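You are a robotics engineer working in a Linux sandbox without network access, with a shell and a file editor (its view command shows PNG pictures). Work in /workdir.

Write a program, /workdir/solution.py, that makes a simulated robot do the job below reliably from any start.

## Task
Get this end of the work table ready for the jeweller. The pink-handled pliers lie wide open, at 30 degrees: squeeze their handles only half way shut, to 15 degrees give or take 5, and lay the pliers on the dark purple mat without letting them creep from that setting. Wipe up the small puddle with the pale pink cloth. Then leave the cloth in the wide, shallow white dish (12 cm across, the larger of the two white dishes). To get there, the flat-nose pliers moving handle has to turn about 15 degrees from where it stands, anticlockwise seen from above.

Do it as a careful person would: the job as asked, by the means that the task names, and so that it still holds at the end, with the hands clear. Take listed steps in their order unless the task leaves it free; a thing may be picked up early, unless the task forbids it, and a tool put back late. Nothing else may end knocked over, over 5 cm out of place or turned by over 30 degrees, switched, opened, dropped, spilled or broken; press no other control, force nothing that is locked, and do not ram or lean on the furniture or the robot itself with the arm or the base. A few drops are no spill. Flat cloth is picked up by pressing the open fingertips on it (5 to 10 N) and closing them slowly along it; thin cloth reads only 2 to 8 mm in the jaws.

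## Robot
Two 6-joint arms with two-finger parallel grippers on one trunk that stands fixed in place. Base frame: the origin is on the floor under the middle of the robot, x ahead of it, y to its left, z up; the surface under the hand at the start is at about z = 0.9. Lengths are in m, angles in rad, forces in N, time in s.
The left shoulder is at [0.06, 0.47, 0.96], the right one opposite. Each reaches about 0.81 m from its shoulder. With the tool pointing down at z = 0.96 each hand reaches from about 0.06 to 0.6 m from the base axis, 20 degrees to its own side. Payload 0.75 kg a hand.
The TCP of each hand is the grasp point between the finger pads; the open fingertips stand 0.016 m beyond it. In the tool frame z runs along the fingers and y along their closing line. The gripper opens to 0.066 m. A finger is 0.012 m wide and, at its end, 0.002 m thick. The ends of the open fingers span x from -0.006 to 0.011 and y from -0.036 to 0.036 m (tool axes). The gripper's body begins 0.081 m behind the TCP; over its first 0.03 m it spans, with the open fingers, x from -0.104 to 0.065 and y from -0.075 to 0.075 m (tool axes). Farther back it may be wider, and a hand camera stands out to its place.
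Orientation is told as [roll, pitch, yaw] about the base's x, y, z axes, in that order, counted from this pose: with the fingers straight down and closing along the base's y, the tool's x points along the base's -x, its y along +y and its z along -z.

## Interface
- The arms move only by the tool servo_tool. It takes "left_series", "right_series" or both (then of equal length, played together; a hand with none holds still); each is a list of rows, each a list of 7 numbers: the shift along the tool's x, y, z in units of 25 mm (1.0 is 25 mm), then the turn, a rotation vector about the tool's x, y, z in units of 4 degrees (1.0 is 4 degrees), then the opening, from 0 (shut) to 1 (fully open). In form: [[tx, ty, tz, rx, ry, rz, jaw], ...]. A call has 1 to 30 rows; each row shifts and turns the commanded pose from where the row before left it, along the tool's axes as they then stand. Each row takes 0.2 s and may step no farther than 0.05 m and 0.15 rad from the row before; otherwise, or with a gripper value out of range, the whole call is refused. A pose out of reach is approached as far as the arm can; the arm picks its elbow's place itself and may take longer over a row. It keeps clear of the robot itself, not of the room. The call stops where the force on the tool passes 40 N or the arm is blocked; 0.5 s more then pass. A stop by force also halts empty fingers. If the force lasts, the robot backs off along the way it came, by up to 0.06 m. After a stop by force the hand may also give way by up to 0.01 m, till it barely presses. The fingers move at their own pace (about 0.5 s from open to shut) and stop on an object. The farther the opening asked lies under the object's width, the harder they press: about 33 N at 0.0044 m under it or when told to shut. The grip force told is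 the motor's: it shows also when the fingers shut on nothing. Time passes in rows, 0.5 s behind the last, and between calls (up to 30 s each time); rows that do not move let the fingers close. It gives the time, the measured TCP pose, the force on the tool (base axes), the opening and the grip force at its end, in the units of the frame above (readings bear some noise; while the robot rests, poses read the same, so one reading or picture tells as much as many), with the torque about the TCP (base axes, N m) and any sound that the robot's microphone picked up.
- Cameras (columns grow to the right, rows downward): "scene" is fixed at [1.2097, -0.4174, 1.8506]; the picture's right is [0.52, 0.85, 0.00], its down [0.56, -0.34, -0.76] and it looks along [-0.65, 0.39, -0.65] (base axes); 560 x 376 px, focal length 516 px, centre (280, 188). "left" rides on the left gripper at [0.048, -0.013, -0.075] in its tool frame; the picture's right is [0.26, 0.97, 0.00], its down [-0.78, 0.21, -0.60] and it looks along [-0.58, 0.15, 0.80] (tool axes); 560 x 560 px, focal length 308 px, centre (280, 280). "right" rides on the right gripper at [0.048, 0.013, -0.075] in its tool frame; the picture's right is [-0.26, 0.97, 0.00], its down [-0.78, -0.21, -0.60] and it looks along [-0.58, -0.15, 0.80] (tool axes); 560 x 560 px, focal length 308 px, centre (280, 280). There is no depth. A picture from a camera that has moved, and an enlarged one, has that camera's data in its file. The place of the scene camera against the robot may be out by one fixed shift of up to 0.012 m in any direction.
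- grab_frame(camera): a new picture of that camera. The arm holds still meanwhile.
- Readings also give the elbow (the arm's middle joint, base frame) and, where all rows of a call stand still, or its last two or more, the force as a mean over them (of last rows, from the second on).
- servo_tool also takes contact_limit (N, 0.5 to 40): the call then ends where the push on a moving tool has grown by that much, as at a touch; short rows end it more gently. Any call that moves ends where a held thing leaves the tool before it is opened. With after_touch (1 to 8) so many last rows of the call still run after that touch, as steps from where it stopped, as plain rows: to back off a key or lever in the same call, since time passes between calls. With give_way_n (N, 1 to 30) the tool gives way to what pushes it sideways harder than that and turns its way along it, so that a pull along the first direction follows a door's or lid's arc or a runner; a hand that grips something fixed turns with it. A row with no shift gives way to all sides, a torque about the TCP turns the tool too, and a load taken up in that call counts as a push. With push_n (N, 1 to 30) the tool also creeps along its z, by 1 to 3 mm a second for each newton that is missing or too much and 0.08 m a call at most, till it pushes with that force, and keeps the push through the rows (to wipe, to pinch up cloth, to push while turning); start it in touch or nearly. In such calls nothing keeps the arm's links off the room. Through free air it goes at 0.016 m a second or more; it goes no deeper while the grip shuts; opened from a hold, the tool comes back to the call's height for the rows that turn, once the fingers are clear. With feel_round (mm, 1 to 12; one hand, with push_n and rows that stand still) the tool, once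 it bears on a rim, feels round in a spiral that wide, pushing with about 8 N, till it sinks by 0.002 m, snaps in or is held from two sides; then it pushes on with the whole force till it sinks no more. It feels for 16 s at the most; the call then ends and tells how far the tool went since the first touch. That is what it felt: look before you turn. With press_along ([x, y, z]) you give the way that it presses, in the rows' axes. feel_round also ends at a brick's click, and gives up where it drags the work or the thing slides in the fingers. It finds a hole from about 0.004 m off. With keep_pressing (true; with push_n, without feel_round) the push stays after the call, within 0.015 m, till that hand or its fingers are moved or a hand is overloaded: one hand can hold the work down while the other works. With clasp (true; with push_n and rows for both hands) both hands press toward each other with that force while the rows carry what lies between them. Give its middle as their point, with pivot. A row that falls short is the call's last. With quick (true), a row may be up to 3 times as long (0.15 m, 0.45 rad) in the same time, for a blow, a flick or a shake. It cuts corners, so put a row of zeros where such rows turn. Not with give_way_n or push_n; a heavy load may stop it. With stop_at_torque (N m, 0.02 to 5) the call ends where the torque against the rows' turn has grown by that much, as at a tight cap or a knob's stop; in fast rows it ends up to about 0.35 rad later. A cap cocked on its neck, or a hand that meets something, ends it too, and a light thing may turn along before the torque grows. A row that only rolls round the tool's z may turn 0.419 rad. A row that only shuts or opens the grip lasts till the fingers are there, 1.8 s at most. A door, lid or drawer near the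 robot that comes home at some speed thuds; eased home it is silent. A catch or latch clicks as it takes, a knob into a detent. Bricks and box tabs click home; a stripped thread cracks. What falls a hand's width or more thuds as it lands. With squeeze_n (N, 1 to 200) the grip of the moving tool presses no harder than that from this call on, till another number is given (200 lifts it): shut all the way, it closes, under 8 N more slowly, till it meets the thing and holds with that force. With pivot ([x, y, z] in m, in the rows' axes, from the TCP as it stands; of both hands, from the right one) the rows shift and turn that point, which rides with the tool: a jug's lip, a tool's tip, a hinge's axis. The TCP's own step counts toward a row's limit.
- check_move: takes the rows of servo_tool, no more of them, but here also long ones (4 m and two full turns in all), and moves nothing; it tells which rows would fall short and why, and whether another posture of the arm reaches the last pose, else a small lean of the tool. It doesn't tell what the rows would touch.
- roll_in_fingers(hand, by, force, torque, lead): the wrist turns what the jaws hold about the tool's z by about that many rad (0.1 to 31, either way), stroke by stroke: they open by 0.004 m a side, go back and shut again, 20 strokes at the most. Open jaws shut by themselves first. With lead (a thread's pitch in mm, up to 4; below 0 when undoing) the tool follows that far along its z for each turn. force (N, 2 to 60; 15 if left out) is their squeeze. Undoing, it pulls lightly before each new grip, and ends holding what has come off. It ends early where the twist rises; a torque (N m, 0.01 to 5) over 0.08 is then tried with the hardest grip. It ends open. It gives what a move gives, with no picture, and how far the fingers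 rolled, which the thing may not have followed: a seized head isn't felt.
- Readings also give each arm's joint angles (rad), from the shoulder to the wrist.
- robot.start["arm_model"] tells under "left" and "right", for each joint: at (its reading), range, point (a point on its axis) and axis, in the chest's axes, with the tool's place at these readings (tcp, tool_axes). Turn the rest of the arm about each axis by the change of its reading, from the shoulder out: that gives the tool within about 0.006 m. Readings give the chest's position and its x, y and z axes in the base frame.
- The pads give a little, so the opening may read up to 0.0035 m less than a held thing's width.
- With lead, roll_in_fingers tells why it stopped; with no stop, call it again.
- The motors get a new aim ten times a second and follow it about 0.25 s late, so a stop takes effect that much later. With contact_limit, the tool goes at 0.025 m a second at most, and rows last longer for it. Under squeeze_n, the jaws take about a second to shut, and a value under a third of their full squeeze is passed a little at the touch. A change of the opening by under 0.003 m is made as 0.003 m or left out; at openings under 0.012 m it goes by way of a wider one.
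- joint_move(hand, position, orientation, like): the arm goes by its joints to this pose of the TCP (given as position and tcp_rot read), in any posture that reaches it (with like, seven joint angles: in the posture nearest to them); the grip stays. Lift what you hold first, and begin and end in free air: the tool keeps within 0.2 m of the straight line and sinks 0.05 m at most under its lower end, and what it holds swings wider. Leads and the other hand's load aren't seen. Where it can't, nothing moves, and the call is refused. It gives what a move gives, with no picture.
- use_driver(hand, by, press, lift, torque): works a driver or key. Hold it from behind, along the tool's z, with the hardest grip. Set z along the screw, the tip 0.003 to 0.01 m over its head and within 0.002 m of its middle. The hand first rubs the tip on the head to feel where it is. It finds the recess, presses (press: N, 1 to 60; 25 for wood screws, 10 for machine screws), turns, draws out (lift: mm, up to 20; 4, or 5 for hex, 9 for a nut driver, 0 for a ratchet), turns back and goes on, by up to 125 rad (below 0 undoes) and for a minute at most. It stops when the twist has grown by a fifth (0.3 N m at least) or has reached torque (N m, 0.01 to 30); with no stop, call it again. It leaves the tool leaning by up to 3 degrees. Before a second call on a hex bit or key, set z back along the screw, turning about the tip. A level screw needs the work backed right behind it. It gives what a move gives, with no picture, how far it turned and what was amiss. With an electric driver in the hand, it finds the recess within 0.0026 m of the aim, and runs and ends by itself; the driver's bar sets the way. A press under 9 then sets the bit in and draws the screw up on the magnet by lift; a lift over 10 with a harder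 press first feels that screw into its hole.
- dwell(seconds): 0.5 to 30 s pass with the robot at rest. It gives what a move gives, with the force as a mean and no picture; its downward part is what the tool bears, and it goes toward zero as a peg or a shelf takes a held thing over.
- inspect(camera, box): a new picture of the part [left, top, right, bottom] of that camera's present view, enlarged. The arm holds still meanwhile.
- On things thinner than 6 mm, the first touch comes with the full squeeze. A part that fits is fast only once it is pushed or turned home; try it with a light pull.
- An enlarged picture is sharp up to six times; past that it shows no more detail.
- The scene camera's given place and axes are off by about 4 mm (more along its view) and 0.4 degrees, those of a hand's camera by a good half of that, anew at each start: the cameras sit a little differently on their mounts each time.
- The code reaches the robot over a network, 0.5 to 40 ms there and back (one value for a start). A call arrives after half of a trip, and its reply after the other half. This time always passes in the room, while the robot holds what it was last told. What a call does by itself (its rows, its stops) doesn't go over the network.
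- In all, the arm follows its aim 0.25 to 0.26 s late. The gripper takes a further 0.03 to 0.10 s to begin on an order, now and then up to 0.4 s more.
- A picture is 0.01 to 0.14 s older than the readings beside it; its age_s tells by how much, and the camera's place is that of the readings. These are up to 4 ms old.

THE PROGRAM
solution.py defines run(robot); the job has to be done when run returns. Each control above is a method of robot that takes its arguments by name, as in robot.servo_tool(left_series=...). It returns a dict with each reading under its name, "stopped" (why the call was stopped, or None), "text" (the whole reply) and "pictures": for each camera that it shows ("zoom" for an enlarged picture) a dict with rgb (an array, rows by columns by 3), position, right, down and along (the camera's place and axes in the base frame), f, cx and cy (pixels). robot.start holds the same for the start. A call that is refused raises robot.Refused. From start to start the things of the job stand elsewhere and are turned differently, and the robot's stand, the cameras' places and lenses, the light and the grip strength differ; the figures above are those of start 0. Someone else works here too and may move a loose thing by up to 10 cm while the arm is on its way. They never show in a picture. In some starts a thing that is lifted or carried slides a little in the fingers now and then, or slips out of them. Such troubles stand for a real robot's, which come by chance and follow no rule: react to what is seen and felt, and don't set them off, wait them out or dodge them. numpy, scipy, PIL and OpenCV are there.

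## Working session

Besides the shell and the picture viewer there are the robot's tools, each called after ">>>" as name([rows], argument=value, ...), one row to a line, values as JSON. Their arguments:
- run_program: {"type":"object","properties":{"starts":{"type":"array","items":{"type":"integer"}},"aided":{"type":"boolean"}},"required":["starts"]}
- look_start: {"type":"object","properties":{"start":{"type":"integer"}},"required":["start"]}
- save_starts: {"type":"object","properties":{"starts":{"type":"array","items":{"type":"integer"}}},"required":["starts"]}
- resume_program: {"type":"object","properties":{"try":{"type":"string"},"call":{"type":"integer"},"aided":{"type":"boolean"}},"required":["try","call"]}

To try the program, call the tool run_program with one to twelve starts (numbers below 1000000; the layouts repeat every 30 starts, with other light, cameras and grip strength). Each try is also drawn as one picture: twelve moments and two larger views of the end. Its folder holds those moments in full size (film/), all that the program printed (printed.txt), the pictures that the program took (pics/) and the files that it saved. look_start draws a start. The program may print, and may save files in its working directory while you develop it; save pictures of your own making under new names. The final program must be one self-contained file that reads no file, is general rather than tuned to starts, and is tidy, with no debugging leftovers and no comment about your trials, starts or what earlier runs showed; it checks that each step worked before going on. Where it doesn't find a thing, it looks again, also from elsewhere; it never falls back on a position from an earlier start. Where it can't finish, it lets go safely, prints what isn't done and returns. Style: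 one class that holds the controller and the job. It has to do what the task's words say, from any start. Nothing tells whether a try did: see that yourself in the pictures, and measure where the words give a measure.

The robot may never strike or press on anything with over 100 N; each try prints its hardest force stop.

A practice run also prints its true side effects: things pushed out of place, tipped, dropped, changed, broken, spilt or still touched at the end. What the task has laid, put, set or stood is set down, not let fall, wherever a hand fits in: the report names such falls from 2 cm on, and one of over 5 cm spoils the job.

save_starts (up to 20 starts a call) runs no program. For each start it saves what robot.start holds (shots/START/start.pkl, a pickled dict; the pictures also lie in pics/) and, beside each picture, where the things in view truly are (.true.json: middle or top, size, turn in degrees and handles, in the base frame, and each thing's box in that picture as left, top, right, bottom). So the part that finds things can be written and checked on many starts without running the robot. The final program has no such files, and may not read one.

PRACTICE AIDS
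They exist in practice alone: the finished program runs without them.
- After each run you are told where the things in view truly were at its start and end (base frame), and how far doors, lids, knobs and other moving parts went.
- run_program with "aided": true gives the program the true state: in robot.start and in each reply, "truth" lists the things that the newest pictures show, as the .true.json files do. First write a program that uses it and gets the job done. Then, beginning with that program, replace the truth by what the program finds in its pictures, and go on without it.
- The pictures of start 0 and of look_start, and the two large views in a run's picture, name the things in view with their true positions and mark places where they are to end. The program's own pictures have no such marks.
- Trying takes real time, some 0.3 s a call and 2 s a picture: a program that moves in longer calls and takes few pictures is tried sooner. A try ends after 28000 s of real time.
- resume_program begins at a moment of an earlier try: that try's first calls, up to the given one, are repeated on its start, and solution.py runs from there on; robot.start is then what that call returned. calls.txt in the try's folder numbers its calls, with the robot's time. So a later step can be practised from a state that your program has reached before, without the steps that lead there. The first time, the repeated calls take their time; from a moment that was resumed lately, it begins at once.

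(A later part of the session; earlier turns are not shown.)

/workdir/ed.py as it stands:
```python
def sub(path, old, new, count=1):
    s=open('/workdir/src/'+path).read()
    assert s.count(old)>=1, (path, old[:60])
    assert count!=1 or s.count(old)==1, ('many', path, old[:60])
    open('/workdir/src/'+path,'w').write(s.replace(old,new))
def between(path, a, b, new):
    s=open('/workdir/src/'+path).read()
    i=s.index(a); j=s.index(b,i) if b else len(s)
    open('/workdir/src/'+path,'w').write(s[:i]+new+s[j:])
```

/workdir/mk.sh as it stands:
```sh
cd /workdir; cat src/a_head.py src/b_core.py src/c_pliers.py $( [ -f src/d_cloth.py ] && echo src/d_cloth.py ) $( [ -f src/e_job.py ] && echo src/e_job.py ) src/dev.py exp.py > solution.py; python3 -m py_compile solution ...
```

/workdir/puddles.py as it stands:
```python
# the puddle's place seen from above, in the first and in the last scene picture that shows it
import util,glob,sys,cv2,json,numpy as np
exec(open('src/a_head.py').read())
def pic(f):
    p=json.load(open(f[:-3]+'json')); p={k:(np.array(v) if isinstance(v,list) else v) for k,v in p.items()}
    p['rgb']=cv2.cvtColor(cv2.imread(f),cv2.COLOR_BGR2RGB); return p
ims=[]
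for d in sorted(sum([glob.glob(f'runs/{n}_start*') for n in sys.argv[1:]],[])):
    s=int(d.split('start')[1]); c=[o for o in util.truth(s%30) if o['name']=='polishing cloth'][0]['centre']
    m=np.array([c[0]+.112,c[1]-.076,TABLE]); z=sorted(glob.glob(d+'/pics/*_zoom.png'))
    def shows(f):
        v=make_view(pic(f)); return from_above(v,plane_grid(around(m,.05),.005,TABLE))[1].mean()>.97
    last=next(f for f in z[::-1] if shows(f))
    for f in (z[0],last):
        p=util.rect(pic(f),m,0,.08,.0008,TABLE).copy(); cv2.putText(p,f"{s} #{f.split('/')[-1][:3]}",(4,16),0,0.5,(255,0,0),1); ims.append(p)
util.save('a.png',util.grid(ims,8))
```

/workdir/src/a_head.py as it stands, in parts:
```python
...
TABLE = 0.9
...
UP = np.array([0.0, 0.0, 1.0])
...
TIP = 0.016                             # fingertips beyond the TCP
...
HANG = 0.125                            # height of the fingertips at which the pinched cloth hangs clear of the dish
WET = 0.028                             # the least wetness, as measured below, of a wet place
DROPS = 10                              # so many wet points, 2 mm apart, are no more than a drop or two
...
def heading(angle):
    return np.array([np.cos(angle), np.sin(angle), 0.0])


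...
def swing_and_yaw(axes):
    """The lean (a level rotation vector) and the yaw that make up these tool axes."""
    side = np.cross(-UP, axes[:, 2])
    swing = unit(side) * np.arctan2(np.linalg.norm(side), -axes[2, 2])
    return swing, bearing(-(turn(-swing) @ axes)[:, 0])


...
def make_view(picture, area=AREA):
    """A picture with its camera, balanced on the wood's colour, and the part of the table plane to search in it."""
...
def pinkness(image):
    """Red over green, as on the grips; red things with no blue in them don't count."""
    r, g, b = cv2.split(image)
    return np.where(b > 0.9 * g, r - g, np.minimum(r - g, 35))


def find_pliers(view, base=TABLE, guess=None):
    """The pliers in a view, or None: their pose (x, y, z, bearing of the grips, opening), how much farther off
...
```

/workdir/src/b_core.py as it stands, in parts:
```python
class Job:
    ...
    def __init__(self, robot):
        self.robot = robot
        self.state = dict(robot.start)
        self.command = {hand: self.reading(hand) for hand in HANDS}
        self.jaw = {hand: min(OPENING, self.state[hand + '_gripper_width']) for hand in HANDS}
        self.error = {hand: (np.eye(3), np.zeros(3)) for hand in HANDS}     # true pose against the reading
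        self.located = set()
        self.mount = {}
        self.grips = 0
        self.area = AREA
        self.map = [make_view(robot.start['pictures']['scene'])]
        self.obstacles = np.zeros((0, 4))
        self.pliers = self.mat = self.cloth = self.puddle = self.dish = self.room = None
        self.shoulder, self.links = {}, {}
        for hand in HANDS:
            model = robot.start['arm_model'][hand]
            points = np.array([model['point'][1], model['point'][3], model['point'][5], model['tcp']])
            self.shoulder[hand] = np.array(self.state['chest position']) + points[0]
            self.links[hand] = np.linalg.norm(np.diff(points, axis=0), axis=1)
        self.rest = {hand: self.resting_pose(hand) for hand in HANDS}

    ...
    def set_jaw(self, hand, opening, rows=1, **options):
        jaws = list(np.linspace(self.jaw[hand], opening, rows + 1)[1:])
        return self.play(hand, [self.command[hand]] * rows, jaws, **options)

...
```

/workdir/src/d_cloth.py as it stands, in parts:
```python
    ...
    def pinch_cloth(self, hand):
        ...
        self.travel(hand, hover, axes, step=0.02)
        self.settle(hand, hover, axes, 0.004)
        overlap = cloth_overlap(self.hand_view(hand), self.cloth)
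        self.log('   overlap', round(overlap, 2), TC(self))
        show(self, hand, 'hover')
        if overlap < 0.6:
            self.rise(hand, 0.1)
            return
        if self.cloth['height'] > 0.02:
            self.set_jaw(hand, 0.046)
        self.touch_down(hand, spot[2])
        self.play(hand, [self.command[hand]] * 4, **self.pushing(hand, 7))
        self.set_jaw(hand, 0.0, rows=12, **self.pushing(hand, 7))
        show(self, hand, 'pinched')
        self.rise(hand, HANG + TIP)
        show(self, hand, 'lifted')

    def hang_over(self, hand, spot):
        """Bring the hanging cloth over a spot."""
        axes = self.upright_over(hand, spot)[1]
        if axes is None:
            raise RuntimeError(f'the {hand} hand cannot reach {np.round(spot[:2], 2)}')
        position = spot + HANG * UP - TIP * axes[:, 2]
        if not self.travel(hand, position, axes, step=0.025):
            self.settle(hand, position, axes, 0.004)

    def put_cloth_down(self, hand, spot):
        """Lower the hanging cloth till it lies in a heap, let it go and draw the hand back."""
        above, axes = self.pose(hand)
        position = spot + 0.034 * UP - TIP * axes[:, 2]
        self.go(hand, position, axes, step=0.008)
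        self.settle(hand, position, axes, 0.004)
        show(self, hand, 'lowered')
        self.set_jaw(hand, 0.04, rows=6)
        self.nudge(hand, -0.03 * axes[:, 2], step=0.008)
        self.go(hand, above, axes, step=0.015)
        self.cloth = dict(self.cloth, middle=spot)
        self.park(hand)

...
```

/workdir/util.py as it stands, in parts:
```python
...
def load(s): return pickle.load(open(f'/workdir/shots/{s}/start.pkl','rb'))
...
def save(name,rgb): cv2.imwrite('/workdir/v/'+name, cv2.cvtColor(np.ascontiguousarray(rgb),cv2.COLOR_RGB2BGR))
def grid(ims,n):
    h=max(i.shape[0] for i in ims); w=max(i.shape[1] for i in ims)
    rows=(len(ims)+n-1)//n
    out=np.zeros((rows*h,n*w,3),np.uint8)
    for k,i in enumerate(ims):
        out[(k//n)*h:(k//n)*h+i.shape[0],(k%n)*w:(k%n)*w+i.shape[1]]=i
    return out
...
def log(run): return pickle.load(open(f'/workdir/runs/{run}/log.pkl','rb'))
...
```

```bash
cd /workdir && cat > t52.py <<'E'
import util,glob,numpy as np,sys,re
X=[]
for d in sorted(sum([glob.glob(f'runs/{n}_start*') for n in sys.argv[1:]],[])):
    t=open(d+'/dev.txt').read()
    if 'STOWED' not in t: continue
    t=t[:t.index('STOWED')]
    if t.count('pinched')<2: continue
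    L=util.log(d[5:])
    def off(tag):
        m=re.findall(r'#(\d+)\] '+tag+r' p \[([^\]]*)\] swing \[([^\]]*)\] yaw (\S+)',t)[-1]; yaw=np.radians(float(m[3])); n=int(m[0])
        if tag=='lowered': n=int(re.findall(r'#(\d+)\]',t)[-1])
        c=next(o for _,k,r in L[:n][::-1] for o in r.get('truth',[]) if o['name']=='polishing cloth' and 'corners' in o)
        A=np.array([[np.cos(yaw),-np.sin(yaw)],[np.sin(yaw),np.cos(yaw)]]); C=np.array(c['corners'])[:,:2]
        return np.r_[(C.mean(0)-c['centre'][:2])@A*1000, np.linalg.norm(C-np.roll(C,1,0),axis=1).max()*1000]
    X.append(np.r_[off('hover'),off('lowered')])
X=np.array(X); print(X.round().astype(int).tolist()); print([np.corrcoef(X[:,k],X[:,k+3])[0,1].round(2) for k in range(3)])
E
python3 t52.py 032 033 036
```

```text
[[-6, -3, 99, -3, 5, 90], [-6, -5, 129, -3, 3, 80], [-1, -5, 101, 7, -10, 89], [5, -3, 128, 18, -11, 107], [13, 3, 145, 3, 4, 80], [8, 4, 142, 0, -4, 115], [3, -9, 125, -4, 2, 110], [2, -9, 103, -5, -3, 76], [0, -2, 161, -1, -18, 99], [7, -4, 114, 7, 8, 96], [-1, 6, 101, -3, 2, 69], [-4, 6, 78, -1, -3, 84], [8, 5, 150, 2, -7, 98], [-1, 3, 113, -4, 1, 89], [-15, 18, 142, -6, 3, 81], [4, -12, 138, 3, -9, 76]]
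[np.float64(0.48), np.float64(0.2), np.float64(0.33)]
```

```bash
cd /workdir && cp solution.py solution_037.py && python3 - <<'E'
from ed import *
sub('a_head.py',"WET = 0.028 ","FOLD = 0.013                            # how far toward the arm the middle of a cloth hangs that was pinched up flat\nWET = 0.028 ")
sub('b_core.py',"        self.grips = 0\n","        self.grips = 0\n        self.fold = 0.0\n")
sub('d_cloth.py','''        if self.cloth['height'] > 0.02:
            self.set_jaw(hand, 0.046)
''','''        heaped = self.cloth['height'] > 0.02
        self.fold = 0.0 if heaped else FOLD
        if heaped:
            self.set_jaw(hand, 0.046)
''')
sub('d_cloth.py','''    def hang_over(self, hand, spot):
''','''    def hanging_point(self, spot, height, axes):
        """Where the TCP is when the cloth hangs over a spot from fingertips at this height."""
        return spot + height * UP - TIP * axes[:, 2] + self.fold * heading(swing_and_yaw(axes)[1])

    def hang_over(self, hand, spot):
''')
sub('d_cloth.py',"        position = spot + HANG * UP - TIP * axes[:, 2]\n","        position = self.hanging_point(spot, HANG, axes)\n")
sub('d_cloth.py',"        position = spot + 0.034 * UP - TIP * axes[:, 2]\n","        position = self.hanging_point(spot, 0.034, axes)\n")
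E
sh mk.sh; python3 final.py; grep -h "   cloth " runs/036_start*/dev.txt | sed -E 's/  */ /g' | cut -c1-90 | grep -o "[01]\.[0-9]*), [0-9]*)" | sed 's/.*, //' | tr '\n' ' '
```

```text
1535 lines; longest 120
0) 0) 40) 38) 0) 0) 40) 44) 0) 0) 0) 0) 0) 0) 23) 42) 0) 0) 39) 42) 
```

>>> run_program(starts=[1010,1011,1012,1013,1014,1015,1016,1017,1018,1019], aided=false)

```text
start 1010: the program ran to its end; ended at 289 s after 187 calls; force stops 0; side effects: none; picture: runs/038_start1010/film.png
truly, at the start (base frame, m): flat-nose pliers moving handle middle [0.532, -0.159, 0.905], turned to 30.0 degrees (shut 0.0, open 30.0); flat-nose pliers middle [0.491, -0.164, 0.905], turned -90.0 degrees; bead mat top [0.339, -0.229, 0.904], turned -5.0 degrees; polishing cloth middle [0.388, 0.007, 0.901], its own corners [[0.461, 0.085, 0.902], [0.314, 0.079, 0.902], [0.316, -0.068, 0.901], [0.463, -0.061, 0.901]], 100% lying open; drip dish top [0.596, 0.129, 0.904], turned 97.0 degrees; bead mat middle [0.339, -0.229, 0.902], turned -5.0 degrees; plain ring middle [0.42, 0.13, 0.903], turned -180.0 degrees; plain ring middle [0.47, 0.13, 0.903], turned -180.0 degrees; ring reducing press ram middle [0.47, 0.31, 1.037], slid to -0.0 (shut 0.0, open 0.046); ring reducing press lever middle [0.5, 0.284, 1.203], turned to -0.0 degrees (shut 0.0, open 65.0); drip dish middle [0.596, 0.129, 0.911], turned 97.0 degrees; glass bead middle [0.571, 0.323, 0.909], turned 161.0 degrees; glass bead middle [0.589, 0.322, 0.909], turned 176.0 degrees; glass bead middle [0.59, 0.338, 0.909], turned 156.0 degrees
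truly, at the end (base frame, m): flat-nose pliers moving handle middle [0.325, -0.212, 0.909], turned to 16.8 degrees (shut 0.0, open 30.0); flat-nose pliers middle [0.339, -0.245, 0.909], turned 5.0 degrees; bead mat top [0.339, -0.231, 0.904], turned -5.0 degrees; polishing cloth middle [0.599, 0.127, 0.918], its own corners [[0.646, 0.146, 0.913], [0.561, 0.116, 0.905], [0.602, 0.092, 0.905], [0.598, 0.137, 0.916]], 26% lying open; drip dish top [0.596, 0.129, 0.904], turned 97.0 degrees; ring reducing press ram middle [0.47, 0.31, 1.037], slid to -0.0 (shut 0.0, open 0.046); ring reducing press lever middle [0.5, 0.284, 1.203], turned to -0.0 degrees (shut 0.0, open 65.0); bead mat middle [0.339, -0.231, 0.902], turned -5.0 degrees; bead sorting tray middle [0.605, 0.38, 0.91], turned 180.0 degrees
truly, parts that move: flat-nose pliers moving handle turns from 0 (shut) to 30 (open) degrees: 30 at the start, 14.5 to 30 on the way, 16.8 at the end; ring reducing press ram slides from 0 (shut) to 46 (open) mm: -0 at the start, -0 to -0 on the way, -0 at the end; ring reducing press lever turns from 0 (shut) to 65 (open) degrees: -0 at the start, -0 to -0 on the way, -0 at the end; composing table clasps drawer slides from 0 (shut) to 668 (open) mm: 0 at the start, 0 to 0 on the way, 0 at the end
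Done: the pliers lie half shut on the mat, the table is dry and the cloth is in the dish.

start 1011: the program ran to its end; ended at 303 s after 220 calls; force stops 0; side effects: none; picture: runs/038_start1011/film.png
truly, at the start (base frame, m): flat-nose pliers moving handle middle [0.523, -0.065, 0.905], turned to 30.0 degrees (shut 0.0, open 30.0); flat-nose pliers middle [0.484, -0.051, 0.905], turned -117.0 degrees; bead mat top [0.313, -0.134, 0.904], turned -21.0 degrees; polishing cloth middle [0.388, 0.106, 0.901], its own corners [[0.461, 0.185, 0.902], [0.314, 0.179, 0.902], [0.316, 0.032, 0.901], [0.463, 0.039, 0.901]], 100% lying open; drip dish top [0.591, 0.224, 0.904], turned 27.0 degrees; plain ring middle [0.42, 0.23, 0.903], turned 180.0 degrees; plain ring middle [0.47, 0.23, 0.903], turned 180.0 degrees; ring reducing press ram middle [0.47, 0.41, 1.037], slid to -0.0 (shut 0.0, open 0.046); ring reducing press lever middle [0.5, 0.384, 1.203], turned to -0.0 degrees (shut 0.0, open 65.0); drip dish middle [0.591, 0.224, 0.911], turned 27.0 degrees; bead mat middle [0.313, -0.134, 0.902], turned -21.0 degrees; glass bead middle [0.64, 0.421, 0.909], turned 174.0 degrees
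truly, at the end (base frame, m): flat-nose pliers moving handle middle [0.32, -0.162, 0.909], turned to 16.8 degrees (shut 0.0, open 30.0); flat-nose pliers middle [0.318, -0.126, 0.909], turned 165.0 degrees; bead mat top [0.312, -0.14, 0.904], turned -22.0 degrees; polishing cloth middle [0.597, 0.214, 0.918], its own corners [[0.575, 0.222, 0.905], [0.547, 0.198, 0.911], [0.599, 0.171, 0.912], [0.644, 0.222, 0.913]], 27% lying open; drip dish top [0.591, 0.224, 0.904], turned 27.0 degrees; ring reducing press ram middle [0.47, 0.41, 1.037], slid to -0.0 (shut 0.0, open 0.046); ring reducing press lever middle [0.5, 0.384, 1.203], turned to -0.0 degrees (shut 0.0, open 65.0); plain ring middle [0.42, 0.23, 0.903], turned 180.0 degrees; bead sorting tray middle [0.605, 0.48, 0.91], turned 180.0 degrees; plain ring middle [0.47, 0.23, 0.903], turned 180.0 degrees; bead mat middle [0.312, -0.14, 0.902], turned -22.0 degrees
truly, parts that move: flat-nose pliers moving handle turns from 0 (shut) to 30 (open) degrees: 30 at the start, 7.7 to 30 on the way, 16.8 at the end; ring reducing press ram slides from 0 (shut) to 46 (open) mm: -0 at the start, -0 to -0 on the way, -0 at the end; ring reducing press lever turns from 0 (shut) to 65 (open) degrees: -0 at the start, -0 to -0 on the way, -0 at the end; composing table clasps drawer slides from 0 (shut) to 668 (open) mm: 0 at the start, 0 to 0 on the way, 0 at the end; composing table chains drawer slides from 0 (shut) to 668 (open) mm: 0 at the start, 0 to 0 on the way, 0 at the end
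Done: the pliers lie half shut on the mat, the table is dry and the cloth is in the dish.

start 1012: the program ran to its end; ended at 262 s after 172 calls; force stops 0; side effects: none; picture: runs/038_start1012/film.png
truly, at the start (base frame, m): flat-nose pliers moving handle middle [0.508, -0.044, 0.905], turned to 30.0 degrees (shut 0.0, open 30.0); flat-nose pliers middle [0.472, -0.064, 0.905], turned -68.0 degrees; bead mat top [0.337, -0.174, 0.904], turned -9.0 degrees; polishing cloth middle [0.388, 0.106, 0.901], its own corners [[0.461, 0.185, 0.902], [0.314, 0.179, 0.902], [0.316, 0.032, 0.901], [0.463, 0.039, 0.901]], 100% lying open; drip dish top [0.6, 0.26, 0.904], turned -59.0 degrees; plain ring middle [0.42, 0.23, 0.903], turned 180.0 degrees; plain ring middle [0.47, 0.23, 0.903], turned 180.0 degrees; ring reducing press ram middle [0.47, 0.41, 1.037], slid to -0.0 (shut 0.0, open 0.046); drip dish middle [0.6, 0.26, 0.911], turned -59.0 degrees; bead mat middle [0.337, -0.174, 0.902], turned -9.0 degrees; glass bead middle [0.571, 0.423, 0.909], turned 161.0 degrees; glass bead middle [0.589, 0.421, 0.909], turned 176.0 degrees; glass bead middle [0.571, 0.48, 0.909], turned -161.0 degrees
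truly, at the end (base frame, m): flat-nose pliers moving handle middle [0.324, -0.153, 0.909], turned to 16.0 degrees (shut 0.0, open 30.0); flat-nose pliers middle [0.335, -0.186, 0.909], turned -2.0 degrees; bead mat top [0.337, -0.174, 0.904], turned -9.0 degrees; polishing cloth middle [0.604, 0.262, 0.921], its own corners [[0.618, 0.274, 0.905], [0.561, 0.224, 0.915], [0.617, 0.237, 0.905], [0.644, 0.27, 0.913]], 28% lying open; drip dish top [0.6, 0.26, 0.904], turned -59.0 degrees; ring reducing press ram middle [0.47, 0.41, 1.037], slid to -0.0 (shut 0.0, open 0.046); glass bead middle [0.571, 0.423, 0.909], turned 161.0 degrees; plain ring middle [0.42, 0.23, 0.903], turned 180.0 degrees; glass bead middle [0.589, 0.421, 0.909], turned 176.0 degrees; bead mat middle [0.337, -0.174, 0.902], turned -9.0 degrees; bead sorting tray middle [0.605, 0.48, 0.91], turned 180.0 degrees; plain ring middle [0.47, 0.23, 0.903], turned 180.0 degrees
truly, parts that move: flat-nose pliers moving handle turns from 0 (shut) to 30 (open) degrees: 30 at the start, 15.5 to 30 on the way, 16 at the end; ring reducing press ram slides from 0 (shut) to 46 (open) mm: -0 at the start, -0 to -0 on the way, -0 at the end; ring reducing press lever turns from 0 (shut) to 65 (open) degrees: -0 at the start, -0 to -0 on the way, -0 at the end
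Done: the pliers lie half shut on the mat, the table is dry and the cloth is in the dish.

start 1013: the program ran to its end; ended at 257 s after 176 calls; force stops 0; side effects: none; picture: runs/038_start1013/film.png
truly, at the start (base frame, m): flat-nose pliers moving handle middle [0.532, -0.159, 0.905], turned to 30.0 degrees (shut 0.0, open 30.0); flat-nose pliers middle [0.491, -0.164, 0.905], turned -90.0 degrees; bead mat top [0.308, -0.257, 0.904], turned -54.0 degrees; polishing cloth middle [0.388, 0.007, 0.901], its own corners [[0.461, 0.085, 0.902], [0.314, 0.079, 0.902], [0.316, -0.068, 0.901], [0.463, -0.061, 0.901]], 100% lying open; drip dish top [0.611, 0.158, 0.904], turned 167.0 degrees; plain ring middle [0.42, 0.13, 0.903], turned -180.0 degrees; bead mat middle [0.308, -0.257, 0.902], turned -54.0 degrees; plain ring middle [0.47, 0.13, 0.903], turned -180.0 degrees; ring reducing press ram middle [0.47, 0.31, 1.037], slid to -0.0 (shut 0.0, open 0.046); ring reducing press lever middle [0.5, 0.284, 1.203], turned to -0.0 degrees (shut 0.0, open 65.0); drip dish middle [0.611, 0.158, 0.911], turned 167.0 degrees
truly, at the end (base frame, m): flat-nose pliers moving handle middle [0.313, -0.232, 0.909], turned to 16.8 degrees (shut 0.0, open 30.0); flat-nose pliers middle [0.297, -0.264, 0.909], turned -46.0 degrees; bead mat top [0.308, -0.257, 0.904], turned -54.0 degrees; polishing cloth middle [0.616, 0.157, 0.917], its own corners [[0.632, 0.175, 0.905], [0.584, 0.147, 0.905], [0.612, 0.121, 0.905], [0.621, 0.149, 0.91]], 27% lying open; drip dish top [0.611, 0.158, 0.904], turned 167.0 degrees; ring reducing press ram middle [0.47, 0.31, 1.037], slid to -0.0 (shut 0.0, open 0.046); bead mat middle [0.308, -0.257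, 0.902], turned -54.0 degrees; ring reducing press lever middle [0.5, 0.284, 1.203], turned to -0.0 degrees (shut 0.0, open 65.0); bead sorting tray middle [0.605, 0.38, 0.91], turned 180.0 degrees
truly, parts that move: flat-nose pliers moving handle turns from 0 (shut) to 30 (open) degrees: 30 at the start, 15.5 to 30 on the way, 16.8 at the end; ring reducing press ram slides from 0 (shut) to 46 (open) mm: -0 at the start, -0 to -0 on the way, -0 at the end; ring reducing press lever turns from 0 (shut) to 65 (open) degrees: -0 at the start, -0 to -0 on the way, -0 at the end; composing table clasps drawer slides from 0 (shut) to 668 (open) mm: 0 at the start, 0 to 0 on the way, 0 at the end; composing table chains drawer slides from 0 (shut) to 668 (open) mm: 0 at the start, 0 to 0 on the way, 0 at the end
Done: the pliers lie half shut on the mat, the table is dry and the cloth is in the dish.

start 1014: the program ran to its end; ended at 252 s after 173 calls; force stops 0; side effects: none; picture: runs/038_start1014/film.png
truly, at the start (base frame, m): flat-nose pliers moving handle middle [0.532, -0.209, 0.905], turned to 30.0 degrees (shut 0.0, open 30.0); flat-nose pliers middle [0.49, -0.214, 0.905], turned -90.0 degrees; bead mat top [0.366, -0.343, 0.904], turned -145.0 degrees; polishing cloth middle [0.388, -0.044, 0.901], its own corners [[0.461, 0.035, 0.902], [0.314, 0.029, 0.902], [0.316, -0.118, 0.901], [0.463, -0.111, 0.901]], 100% lying open; drip dish top [0.598, 0.082, 0.904], turned 174.0 degrees; plain ring middle [0.42, 0.08, 0.903], turned 180.0 degrees; bead mat middle [0.366, -0.343, 0.902], turned -145.0 degrees; plain ring middle [0.47, 0.08, 0.903], turned 180.0 degrees; ring reducing press ram middle [0.47, 0.26, 1.037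], slid to -0.0 (shut 0.0, open 0.046); ring reducing press lever middle [0.5, 0.234, 1.203], turned to -0.0 degrees (shut 0.0, open 65.0); drip dish middle [0.598, 0.082, 0.911], turned 174.0 degrees; glass bead middle [0.571, 0.273, 0.909], turned 161.0 degrees; glass bead middle [0.589, 0.271, 0.909], turned 176.0 degrees; glass bead middle [0.59, 0.288, 0.909], turned 156.0 degrees
truly, at the end (base frame, m): flat-nose pliers moving handle middle [0.387, -0.35, 0.909], turned to 17.1 degrees (shut 0.0, open 30.0); flat-nose pliers middle [0.356, -0.333, 0.909], turned -137.0 degrees; bead mat top [0.362, -0.341, 0.904], turned -144.0 degrees; polishing cloth middle [0.605, 0.083, 0.918], its own corners [[0.616, 0.09, 0.908], [0.584, 0.1, 0.905], [0.559, 0.052, 0.909], [0.604, 0.088, 0.911]], 24% lying open; drip dish top [0.598, 0.082, 0.904], turned 174.0 degrees; bead mat middle [0.362, -0.341, 0.902], turned -144.0 degrees; ring reducing press ram middle [0.47, 0.26, 1.037], slid to -0.0 (shut 0.0, open 0.046); ring reducing press lever middle [0.5, 0.234, 1.203], turned to -0.0 degrees (shut 0.0, open 65.0); bead sorting tray middle [0.605, 0.33, 0.91], turned 180.0 degrees
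truly, parts that move: flat-nose pliers moving handle turns from 0 (shut) to 30 (open) degrees: 30 at the start, 15.6 to 30 on the way, 17.1 at the end; ring reducing press ram slides from 0 (shut) to 46 (open) mm: -0 at the start, -0 to -0 on the way, -0 at the end; ring reducing press lever turns from 0 (shut) to 65 (open) degrees: -0 at the start, -0 to -0 on the way, -0 at the end
Done: the pliers lie half shut on the mat, the table is dry and the cloth is in the dish.

start 1015: the program ran to its end; ended at 236 s after 153 calls; force stops 0; side effects: none; picture: runs/038_start1015/film.png
truly, at the start (base frame, m): flat-nose pliers moving handle middle [0.518, -0.155, 0.905], turned to 30.0 degrees (shut 0.0, open 30.0); flat-nose pliers middle [0.489, -0.126, 0.905], turned -141.0 degrees; bead mat top [0.327, -0.201, 0.904], turned -88.0 degrees; polishing cloth middle [0.388, 0.056, 0.901], its own corners [[0.461, 0.135, 0.902], [0.314, 0.129, 0.902], [0.316, -0.018, 0.901], [0.463, -0.011, 0.901]], 100% lying open; drip dish top [0.609, 0.213, 0.904], turned 134.0 degrees; bead mat middle [0.327, -0.201, 0.902], turned -88.0 degrees; plain ring middle [0.42, 0.18, 0.903], turned 180.0 degrees; plain ring middle [0.47, 0.18, 0.903], turned 180.0 degrees; ring reducing press ram middle [0.47, 0.36, 1.037], slid to -0.0 (shut 0.0, open 0.046); ring reducing press lever middle [0.5, 0.334, 1.203], turned to -0.0 degrees (shut 0.0, open 65.0); drip dish middle [0.609, 0.213, 0.911], turned 134.0 degrees
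truly, at the end (base frame, m): flat-nose pliers moving handle middle [0.306, -0.217, 0.909], turned to 14.6 degrees (shut 0.0, open 30.0); flat-nose pliers middle [0.335, -0.2, 0.909], turned 100.0 degrees; bead mat top [0.325, -0.201, 0.904], turned -88.0 degrees; polishing cloth middle [0.615, 0.205, 0.919], its own corners [[0.588, 0.229, 0.907], [0.576, 0.172, 0.913], [0.633, 0.176, 0.906], [0.645, 0.243, 0.908]], 27% lying open; drip dish top [0.609, 0.213, 0.904], turned 134.0 degrees; ring reducing press ram middle [0.47, 0.36, 1.037], slid to -0.0 (shut 0.0, open 0.046); ring reducing press lever middle [0.5, 0.334, 1.203], turned to -0.0 degrees (shut 0.0, open 65.0); bead mat middle [0.325, -0.201, 0.902], turned -88.0 degrees; bead sorting tray middle [0.605, 0.43, 0.91], turned 180.0 degrees; plain ring middle [0.42, 0.18, 0.903], turned 180.0 degrees; plain ring middle [0.47, 0.18, 0.903], turned 180.0 degrees
truly, parts that move: flat-nose pliers moving handle turns from 0 (shut) to 30 (open) degrees: 30 at the start, 14.6 to 30 on the way, 14.6 at the end; ring reducing press ram slides from 0 (shut) to 46 (open) mm: -0 at the start, -0 to -0 on the way, -0 at the end; ring reducing press lever turns from 0 (shut) to 65 (open) degrees: -0 at the start, -0 to -0 on the way, -0 at the end; composing table clasps drawer slides from 0 (shut) to 668 (open) mm: 0 at the start, 0 to 0 on the way, 0 at the end; composing table chains drawer slides from 0 (shut) to 668 (open) mm: 0 at the start, 0 to 0 on the way, 0 at the end
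Done: the pliers lie half shut on the mat, the table is dry and the cloth is in the dish.

start 1016: the program ran to its end; ended at 238 s after 161 calls; force stops 0; side effects: none; picture: runs/038_start1016/film.png
truly, at the start (base frame, m): flat-nose pliers moving handle middle [0.522, -0.112, 0.905], turned to 30.0 degrees (shut 0.0, open 30.0); flat-nose pliers middle [0.481, -0.111, 0.905], turned -99.0 degrees; bead mat top [0.365, -0.201, 0.904], turned 62.0 degrees; polishing cloth middle [0.388, 0.056, 0.901], its own corners [[0.461, 0.135, 0.902], [0.314, 0.129, 0.902], [0.316, -0.018, 0.901], [0.463, -0.011, 0.901]], 100% lying open; drip dish top [0.595, 0.183, 0.904], turned -51.0 degrees; bead mat middle [0.365, -0.201, 0.902], turned 62.0 degrees; plain ring middle [0.42, 0.18, 0.903], turned 180.0 degrees; plain ring middle [0.47, 0.18, 0.903], turned 180.0 degrees; ring reducing press ram middle [0.47, 0.36, 1.037], slid to -0.0 (shut 0.0, open 0.046); ring reducing press lever middle [0.5, 0.334, 1.203], turned to -0.0 degrees (shut 0.0, open 65.0); drip dish middle [0.595, 0.183, 0.911], turned -51.0 degrees; glass bead middle [0.571, 0.373, 0.909], turned 161.0 degrees; glass bead middle [0.57, 0.389, 0.909], turned -178.0 degrees; glass bead middle [0.589, 0.371, 0.909], turned 176.0 degrees; glass bead middle [0.59, 0.388, 0.909], turned 156.0 degrees
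truly, at the end (base frame, m): flat-nose pliers moving handle middle [0.388, -0.194, 0.909], turned to 16.5 degrees (shut 0.0, open 30.0); flat-nose pliers middle [0.352, -0.194, 0.909], turned -110.0 degrees; bead mat top [0.364, -0.201, 0.904], turned 62.0 degrees; polishing cloth middle [0.596, 0.171, 0.922], its own corners [[0.59, 0.197, 0.912], [0.535, 0.157, 0.922], [0.607, 0.15, 0.905], [0.633, 0.195, 0.906]], 27% lying open; drip dish top [0.595, 0.183, 0.904], turned -51.0 degrees; ring reducing press ram middle [0.47, 0.36, 1.037], slid to -0.0 (shut 0.0, open 0.046); ring reducing press lever middle [0.5, 0.334, 1.203], turned to -0.0 degrees (shut 0.0, open 65.0); glass bead middle [0.57, 0.446, 0.909], turned -177.0 degrees; glass bead middle [0.571, 0.43, 0.909], turned -161.0 degrees; glass bead middle [0.571, 0.413, 0.909], turned 157.0 degrees; glass bead middle [0.57, 0.389, 0.909], turned -178.0 degrees; glass bead middle [0.589, 0.43, 0.909], turned 174.0 degrees; glass bead middle [0.571, 0.373, 0.909], turned 161.0 degrees; bead mat middle [0.364, -0.201, 0.902], turned 62.0 degrees; glass bead middle [0.59, 0.388, 0.909], turned 156.0 degrees; bead sorting tray middle [0.605, 0.43, 0.91], turned 180.0 degrees
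truly, parts that move: flat-nose pliers moving handle turns from 0 (shut) to 30 (open) degrees: 30 at the start, 15.5 to 30 on the way, 16.5 at the end; ring reducing press ram slides from 0 (shut) to 46 (open) mm: -0 at the start, -0 to -0 on the way, -0 at the end; ring reducing press lever turns from 0 (shut) to 65 (open) degrees: -0 at the start, -0 to -0 on the way, -0 at the end
Done: the pliers lie half shut on the mat, the table is dry and the cloth is in the dish.

start 1017: the program ran to its end; ended at 244 s after 165 calls; force stops 0; side effects: none; picture: runs/038_start1017/film.png
truly, at the start (base frame, m): flat-nose pliers moving handle middle [0.54, -0.166, 0.905], turned to 30.0 degrees (shut 0.0, open 30.0); flat-nose pliers middle [0.504, -0.145, 0.905], turned -128.0 degrees; bead mat top [0.344, -0.248, 0.904], turned 92.0 degrees; polishing cloth middle [0.388, 0.006, 0.901], its own corners [[0.461, 0.085, 0.902], [0.314, 0.079, 0.902], [0.316, -0.068, 0.901], [0.463, -0.061, 0.901]], 100% lying open; drip dish top [0.584, 0.147, 0.904], turned -163.0 degrees; plain ring middle [0.42, 0.13, 0.903], turned 180.0 degrees; bead mat middle [0.344, -0.248, 0.902], turned 92.0 degrees; plain ring middle [0.47, 0.13, 0.903], turned 180.0 degrees; ring reducing press ram middle [0.47, 0.31, 1.037], slid to -0.0 (shut 0.0, open 0.046); ring reducing press lever middle [0.5, 0.284, 1.203], turned to -0.0 degrees (shut 0.0, open 65.0); drip dish middle [0.584, 0.147, 0.911], turned -163.0 degrees
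truly, at the end (base frame, m): flat-nose pliers moving handle middle [0.358, -0.231, 0.909], turned to 17.0 degrees (shut 0.0, open 30.0); flat-nose pliers middle [0.326, -0.248, 0.909], turned -79.0 degrees; bead mat top [0.34, -0.249, 0.904], turned 92.0 degrees; polishing cloth middle [0.589, 0.14, 0.918], its own corners [[0.614, 0.154, 0.905], [0.555, 0.134, 0.907], [0.59, 0.11, 0.905], [0.593, 0.144, 0.907]], 26% lying open; drip dish top [0.584, 0.147, 0.904], turned -163.0 degrees; ring reducing press ram middle [0.47, 0.31, 1.037], slid to -0.0 (shut 0.0, open 0.046); ring reducing press lever middle [0.5, 0.284, 1.203], turned to -0.0 degrees (shut 0.0, open 65.0); bead mat middle [0.34, -0.249, 0.902], turned 92.0 degrees; bead sorting tray middle [0.605, 0.38, 0.91], turned 180.0 degrees
truly, parts that move: flat-nose pliers moving handle turns from 0 (shut) to 30 (open) degrees: 30 at the start, 14.4 to 30 on the way, 17 at the end; ring reducing press ram slides from 0 (shut) to 46 (open) mm: -0 at the start, -0 to -0 on the way, -0 at the end; ring reducing press lever turns from 0 (shut) to 65 (open) degrees: -0 at the start, -0 to -0 on the way, -0 at the end
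Done: the pliers lie half shut on the mat, the table is dry and the cloth is in the dish.

start 1018: the program ran to its end; ended at 331 s after 211 calls; force stops 0; side effects: none; picture: runs/038_start1018/film.png
truly, at the start (base frame, m): flat-nose pliers moving handle middle [0.509, -0.145, 0.905], turned to 30.0 degrees (shut 0.0, open 30.0); flat-nose pliers middle [0.47, -0.16, 0.905], turned -76.0 degrees; bead mat top [0.319, -0.212, 0.904], turned 42.0 degrees; polishing cloth middle [0.388, 0.006, 0.901], its own corners [[0.461, 0.085, 0.902], [0.314, 0.079, 0.902], [0.316, -0.068, 0.901], [0.463, -0.061, 0.901]], 100% lying open; drip dish top [0.611, 0.171, 0.904], turned -35.0 degrees; bead mat middle [0.319, -0.212, 0.902], turned 42.0 degrees; plain ring middle [0.42, 0.13, 0.903], turned 180.0 degrees; plain ring middle [0.47, 0.13, 0.903], turned 180.0 degrees; ring reducing press ram middle [0.47, 0.31, 1.037], slid to -0.0 (shut 0.0, open 0.046); ring reducing press lever middle [0.5, 0.284, 1.203], turned to -0.0 degrees (shut 0.0, open 65.0); drip dish middle [0.611, 0.171, 0.911], turned -35.0 degrees; glass bead middle [0.571, 0.323, 0.909], turned 161.0 degrees; glass bead middle [0.57, 0.339, 0.909], turned -178.0 degrees; glass bead middle [0.589, 0.321, 0.909], turned 176.0 degrees; glass bead middle [0.59, 0.338, 0.909], turned 156.0 degrees
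truly, at the end (base frame, m): flat-nose pliers moving handle middle [0.291, -0.216, 0.909], turned to 13.9 degrees (shut 0.0, open 30.0); flat-nose pliers middle [0.324, -0.224, 0.909], turned 54.0 degrees; bead mat top [0.319, -0.216, 0.904], turned 42.0 degrees; polishing cloth middle [0.606, 0.17, 0.917], its own corners [[0.637, 0.171, 0.906], [0.571, 0.155, 0.906], [0.675, 0.15, 0.919], [0.593, 0.156, 0.905]], 27% lying open; drip dish top [0.611, 0.171, 0.904], turned -35.0 degrees; ring reducing press ram middle [0.47, 0.31, 1.037], slid to -0.0 (shut 0.0, open 0.046); ring reducing press lever middle [0.5, 0.284, 1.203], turned to -0.0 degrees (shut 0.0, open 65.0); bead mat middle [0.319, -0.216, 0.902], turned 42.0 degrees; glass bead middle [0.57, 0.455, 0.909], turned -175.0 degrees; glass bead middle [0.571, 0.438, 0.909], turned 175.0 degrees; glass bead middle [0.57, 0.421, 0.909], turned -161.0 degrees; glass bead middle [0.57, 0.396, 0.909], turned -177.0 degrees; glass bead middle [0.589, 0.454, 0.909], turned 163.0 degrees; glass bead middle [0.571, 0.38, 0.909], turned -161.0 degrees; glass bead middle [0.59, 0.437, 0.909], turned 166.0 degrees; glass bead middle [0.589, 0.421, 0.909], turned -163.0 degrees
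truly, parts that move: flat-nose pliers moving handle turns from 0 (shut) to 30 (open) degrees: 30 at the start, 13.9 to 30 on the way, 13.9 at the end; ring reducing press ram slides from 0 (shut) to 46 (open) mm: -0 at the start, -0 to -0 on the way, -0 at the end; ring reducing press lever turns from 0 (shut) to 65 (open) degrees: -0 at the start, -0 to -0 on the way, -0 at the end
Done: the pliers lie half shut on the mat, the table is dry and the cloth is in the dish.

start 1019: the program ran to its end; ended at 293 s after 205 calls; force stops 0; side effects: none; picture: runs/038_start1019/film.png
truly, at the start (base frame, m): flat-nose pliers moving handle middle [0.532, -0.209, 0.905], turned to 30.0 degrees (shut 0.0, open 30.0); flat-nose pliers middle [0.491, -0.214, 0.905], turned -90.0 degrees; bead mat top [0.396, -0.29, 0.904], turned -78.0 degrees; polishing cloth middle [0.388, -0.043, 0.901], its own corners [[0.461, 0.035, 0.902], [0.314, 0.029, 0.902], [0.316, -0.118, 0.901], [0.463, -0.111, 0.901]], 100% lying open; drip dish top [0.562, 0.082, 0.904], turned 105.0 degrees; plain ring middle [0.42, 0.08, 0.903], turned -180.0 degrees; plain ring middle [0.47, 0.08, 0.903], turned -180.0 degrees; ring reducing press ram middle [0.47, 0.26, 1.037], slid to -0.0 (shut 0.0, open 0.046); bead mat middle [0.396, -0.29, 0.902], turned -78.0 degrees; ring reducing press lever middle [0.5, 0.234, 1.203], turned to -0.0 degrees (shut 0.0, open 65.0); drip dish middle [0.562, 0.082, 0.911], turned 105.0 degrees; glass bead middle [0.571, 0.273, 0.909], turned 161.0 degrees; glass bead middle [0.57, 0.289, 0.909], turned -178.0 degrees; glass bead middle [0.589, 0.272, 0.909], turned 176.0 degrees; glass bead middle [0.59, 0.288, 0.909], turned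 156.0 degrees; glass bead middle [0.571, 0.314, 0.909], turned 157.0 degrees
truly, at the end (base frame, m): flat-nose pliers moving handle middle [0.406, -0.27, 0.909], turned to 13.6 degrees (shut 0.0, open 30.0); flat-nose pliers middle [0.38, -0.291, 0.909], turned -72.0 degrees; bead mat top [0.392, -0.29, 0.904], turned -78.0 degrees; polishing cloth middle [0.571, 0.083, 0.918], its own corners [[0.603, 0.088, 0.905], [0.536, 0.081, 0.905], [0.615, 0.083, 0.911], [0.572, 0.093, 0.907]], 27% lying open; drip dish top [0.562, 0.082, 0.904], turned 105.0 degrees; bead mat middle [0.392, -0.29, 0.902], turned -78.0 degrees; ring reducing press ram middle [0.47, 0.26, 1.037], slid to -0.0 (shut 0.0, open 0.046); ring reducing press lever middle [0.5, 0.234, 1.203], turned to -0.0 degrees (shut 0.0, open 65.0); glass bead middle [0.57, 0.346, 0.909], turned -177.0 degrees; glass bead middle [0.57, 0.331, 0.909], turned -161.0 degrees; glass bead middle [0.571, 0.314, 0.909], turned 157.0 degrees; glass bead middle [0.589, 0.33, 0.909], turned 174.0 degrees; glass bead middle [0.57, 0.289, 0.909], turned -178.0 degrees; bead sorting tray middle [0.605, 0.33, 0.91], turned 180.0 degrees; glass bead middle [0.571, 0.273, 0.909], turned 161.0 degrees; glass bead middle [0.59, 0.288, 0.909], turned 156.0 degrees
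truly, parts that move: flat-nose pliers moving handle turns from 0 (shut) to 30 (open) degrees: 30 at the start, 12.6 to 30 on the way, 13.6 at the end; ring reducing press ram slides from 0 (shut) to 46 (open) mm: -0 at the start, -0 to -0 on the way, -0 at the end; ring reducing press lever turns from 0 (shut) to 65 (open) degrees: -0 at the start, -0 to -0 on the way, -0 at the end
Done: the pliers lie half shut on the mat, the table is dry and the cloth is in the dish.
```

```bash
cd /workdir && cmp solution.py runs/038_start1011/solution.py && echo same; python3 puddles.py 038 && cp v/a.png v/p.png && python3 - <<'E'
import util,glob,cv2,numpy as np
ims=[]
for d in sorted(glob.glob('runs/038_start*')):
    z=sorted(glob.glob(d+'/pics/*_zoom.png'))
    p=cv2.cvtColor(cv2.imread(z[-3]),cv2.COLOR_BGR2RGB); s=min(320/p.shape[1],215/p.shape[0])
    p=cv2.resize(p,None,fx=s,fy=s,interpolation=cv2.INTER_AREA).copy(); cv2.putText(p,d.split('start')[1],(4,18),0,0.6,(255,0,0),2); ims.append(p)
top=util.grid(ims,5); bot=cv2.cvtColor(cv2.imread('v/p.png'),cv2.COLOR_BGR2RGB)
out=np.zeros((top.shape[0]+bot.shape[0],max(top.shape[1],bot.shape[1]),3),np.uint8)
out[:top.shape[0],:top.shape[1]]=top; out[top.shape[0]:,:bot.shape[1]]=bot
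util.save('a.png',out)
E
grep -c . runs/038_start1011/calls.txt; grep -i "left the tool\|stopped" runs/038_start10*/calls.txt | cut -c1-170 | head -5; head -3 runs/038_start1011/calls.txt | cut -c1-200
```

```text
same
220
1 2.1 s servo_tool
2 4.3 s servo_tool
3 5.0 s servo_tool
```

View /workdir/v/a.png

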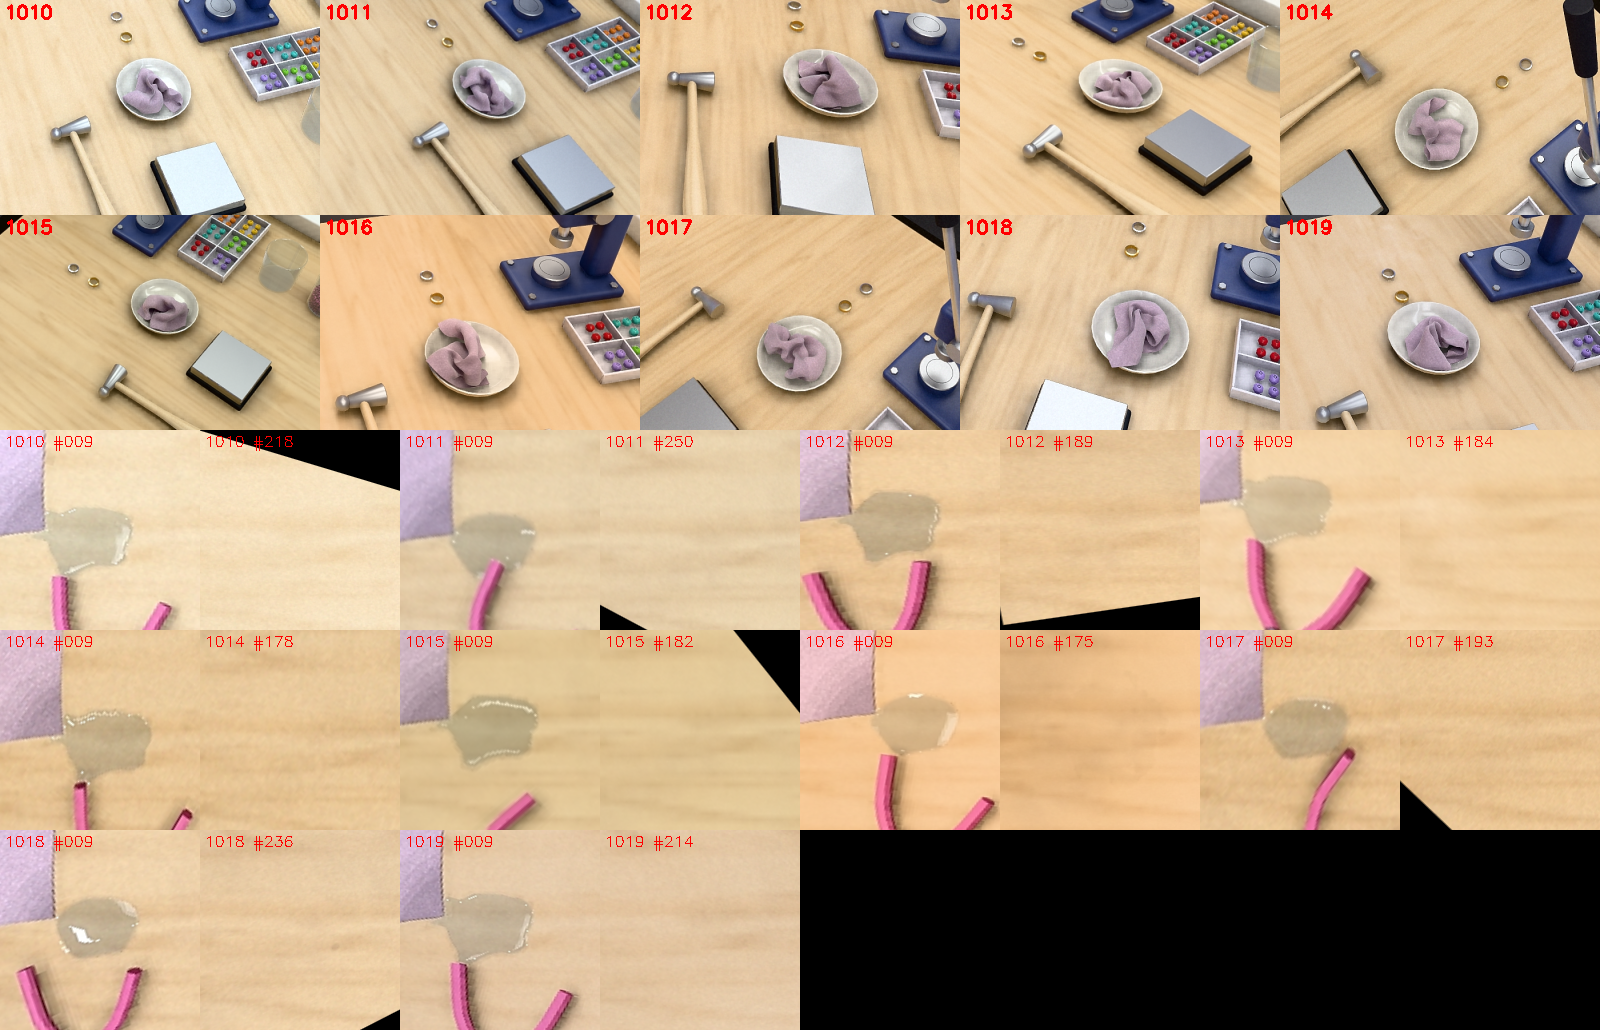

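```bash
cd /workdir && cat > t53.py <<'E'
import glob,sys,cv2,json,numpy as np
from multiprocessing import Pool
exec(open('src/a_head.py').read())
def pic(f):
    p=json.load(open(f[:-3]+'json')); p={k:(np.array(v) if isinstance(v,list) else v) for k,v in p.items()}
    p['rgb']=cv2.cvtColor(cv2.imread(f),cv2.COLOR_BGR2RGB); return p
def one(d):
    out=[]; g=None; last=None
    for f in sorted(glob.glob(d+'/pics/*_right.png'))[1:]:
        v=make_view(pic(f))
        if (pinkness(v['image'])>70).sum()<1500: continue
        r=find_pliers(v,TABLE,g) if g is not None else None
        if r is None or r['overlap']<.85: r=find_pliers(v,TABLE) or r
        if r is None or r['overlap']<.8: continue
        g=r['pose']; s=f"{np.degrees(g[4]):.0f}"
        if last is None or np.linalg.norm(g[:2]-last)>.025: s=f"[#{f.split('/')[-1][:3]} {g[0]*100:.0f},{g[1]*100:.0f}]"+s; last=g[:2]
        out.append(s)
    return d[-4:]+' '+' '.join(out)
with Pool(2) as p: print('\n'.join(p.map(one,sorted(glob.glob('runs/038_start*'))+['runs/037_start1009'])))
E
OMP_NUM_THREADS=1 timeout 560 python3 t53.py
```

```text
1010 [#015 50,-19]29 29 29 29 29 29 29 29 28 28 27 24 23 17 17 16 16 16 16 16 14 14 13 13 13 [#145 36,-24]18 18
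1011 [#015 48,-7]31 30 29 30 29 29 29 29 29 28 27 26 25 19 18 15 17 16 17 17 [#112 37,-10]7 9 7 7 7 6 7 6 6 9 12 14 15 15 15 15 15 [#203 29,-13]16 16
1012 [#023 50,-8]30 [#028 54,-12]29 29 29 27 27 28 28 28 27 26 25 25 24 23 19 18 17 16 15 15 15 15 15 [#150 36,-17]15 15
1013 [#015 50,-19]30 30 30 30 30 30 30 30 30 30 30 30 29 27 25 23 21 19 17 16 16 15 15 15 15 [#136 32,-28]17 17
1014 [#023 50,-24]29 29 29 29 29 29 29 29 29 29 26 25 23 21 18 17 15 14 15 15 15 [#133 34,-36]16 17
1015 [#015 48,-15]30 30 30 30 31 30 30 30 30 30 28 26 23 23 19 17 15 15 15 15 15 [#132 33,-17]15 15
1016 [#015 48,-13]30 30 30 30 30 30 30 30 30 28 24 24 23 21 18 18 17 15 15 15 16 16 [#130 35,-22]17 17 16
1017 [#015 50,-18]29 29 29 29 29 29 29 28 28 27 27 23 22 20 18 15 14 13 14 14 14 [#129 35,-28]16 16
1018 [#015 49,-18]29 [#018 44,-20]29 29 29 29 29 29 29 29 28 28 27 22 22 17 17 16 15 15 15 15 15 15 [#142 34,-20]14 14
1019 [#015 51,-24]29 29 29 29 29 29 29 29 29 29 26 25 22 21 19 18 13 12 12 11 11 12 12 12 11 [#167 41,-32]11 11
1009 [#015 50,-9]29 29 30 30 30 30 30 30 30 29 28 27 25 20 20 19 14 14 14 14 14 10 10 10 9 11 13 14 13 13 14 14 [#195 42,-14]15 15 15
```

```bash
cd /workdir && ls runs/038_start1011/pics | grep png | awk -F_ '$1>=88 && $1<=116' | tr '\n' ' '; sed -n '76,100p' runs/038_start1011/calls.txt | awk '{printf "%s:%s:%s ",$1,$2,$4}'; python3 - <<'E'
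import util,glob,cv2
fs=[f for f in sorted(glob.glob('runs/038_start1011/pics/*.png')) if 96<=int(f.split('/')[-1][:3])<=113][-6:]
ims=[]
for f in fs:
    p=cv2.cvtColor(cv2.imread(f),cv2.COLOR_BGR2RGB); s=380/max(p.shape[:2])
    p=cv2.resize(p,None,fx=s,fy=s,interpolation=cv2.INTER_AREA).copy(); cv2.putText(p,f.split('/')[-1][:-4],(4,18),0,0.6,(255,0,0),2); ims.append(p)
util.save('a.png',util.grid(ims,3))
E
```

```text
091_right.png 111_zoom.png 112_right.png 76:94.4:servo_tool 77:94.4:grab_frame 78:97.0:servo_tool 79:97.7:servo_tool 80:98.5:servo_tool 81:99.2:servo_tool 82:99.9:servo_tool 83:101.3:servo_tool 84:102.6:servo_tool 85:103.4:servo_tool 86:107.4:servo_tool 87:108.2:servo_tool 88:109.7:servo_tool 89:111.0:servo_tool 90:112.3:servo_tool 91:113.8:servo_tool 92:115.2:servo_tool 93:117.4:servo_tool 94:117.4:inspect 95:117.5:grab_frame 96:124.6:servo_tool 97:125.6:servo_tool 98:126.7:servo_tool 99:126.8:grab_frame 100:126.9:inspect 
```

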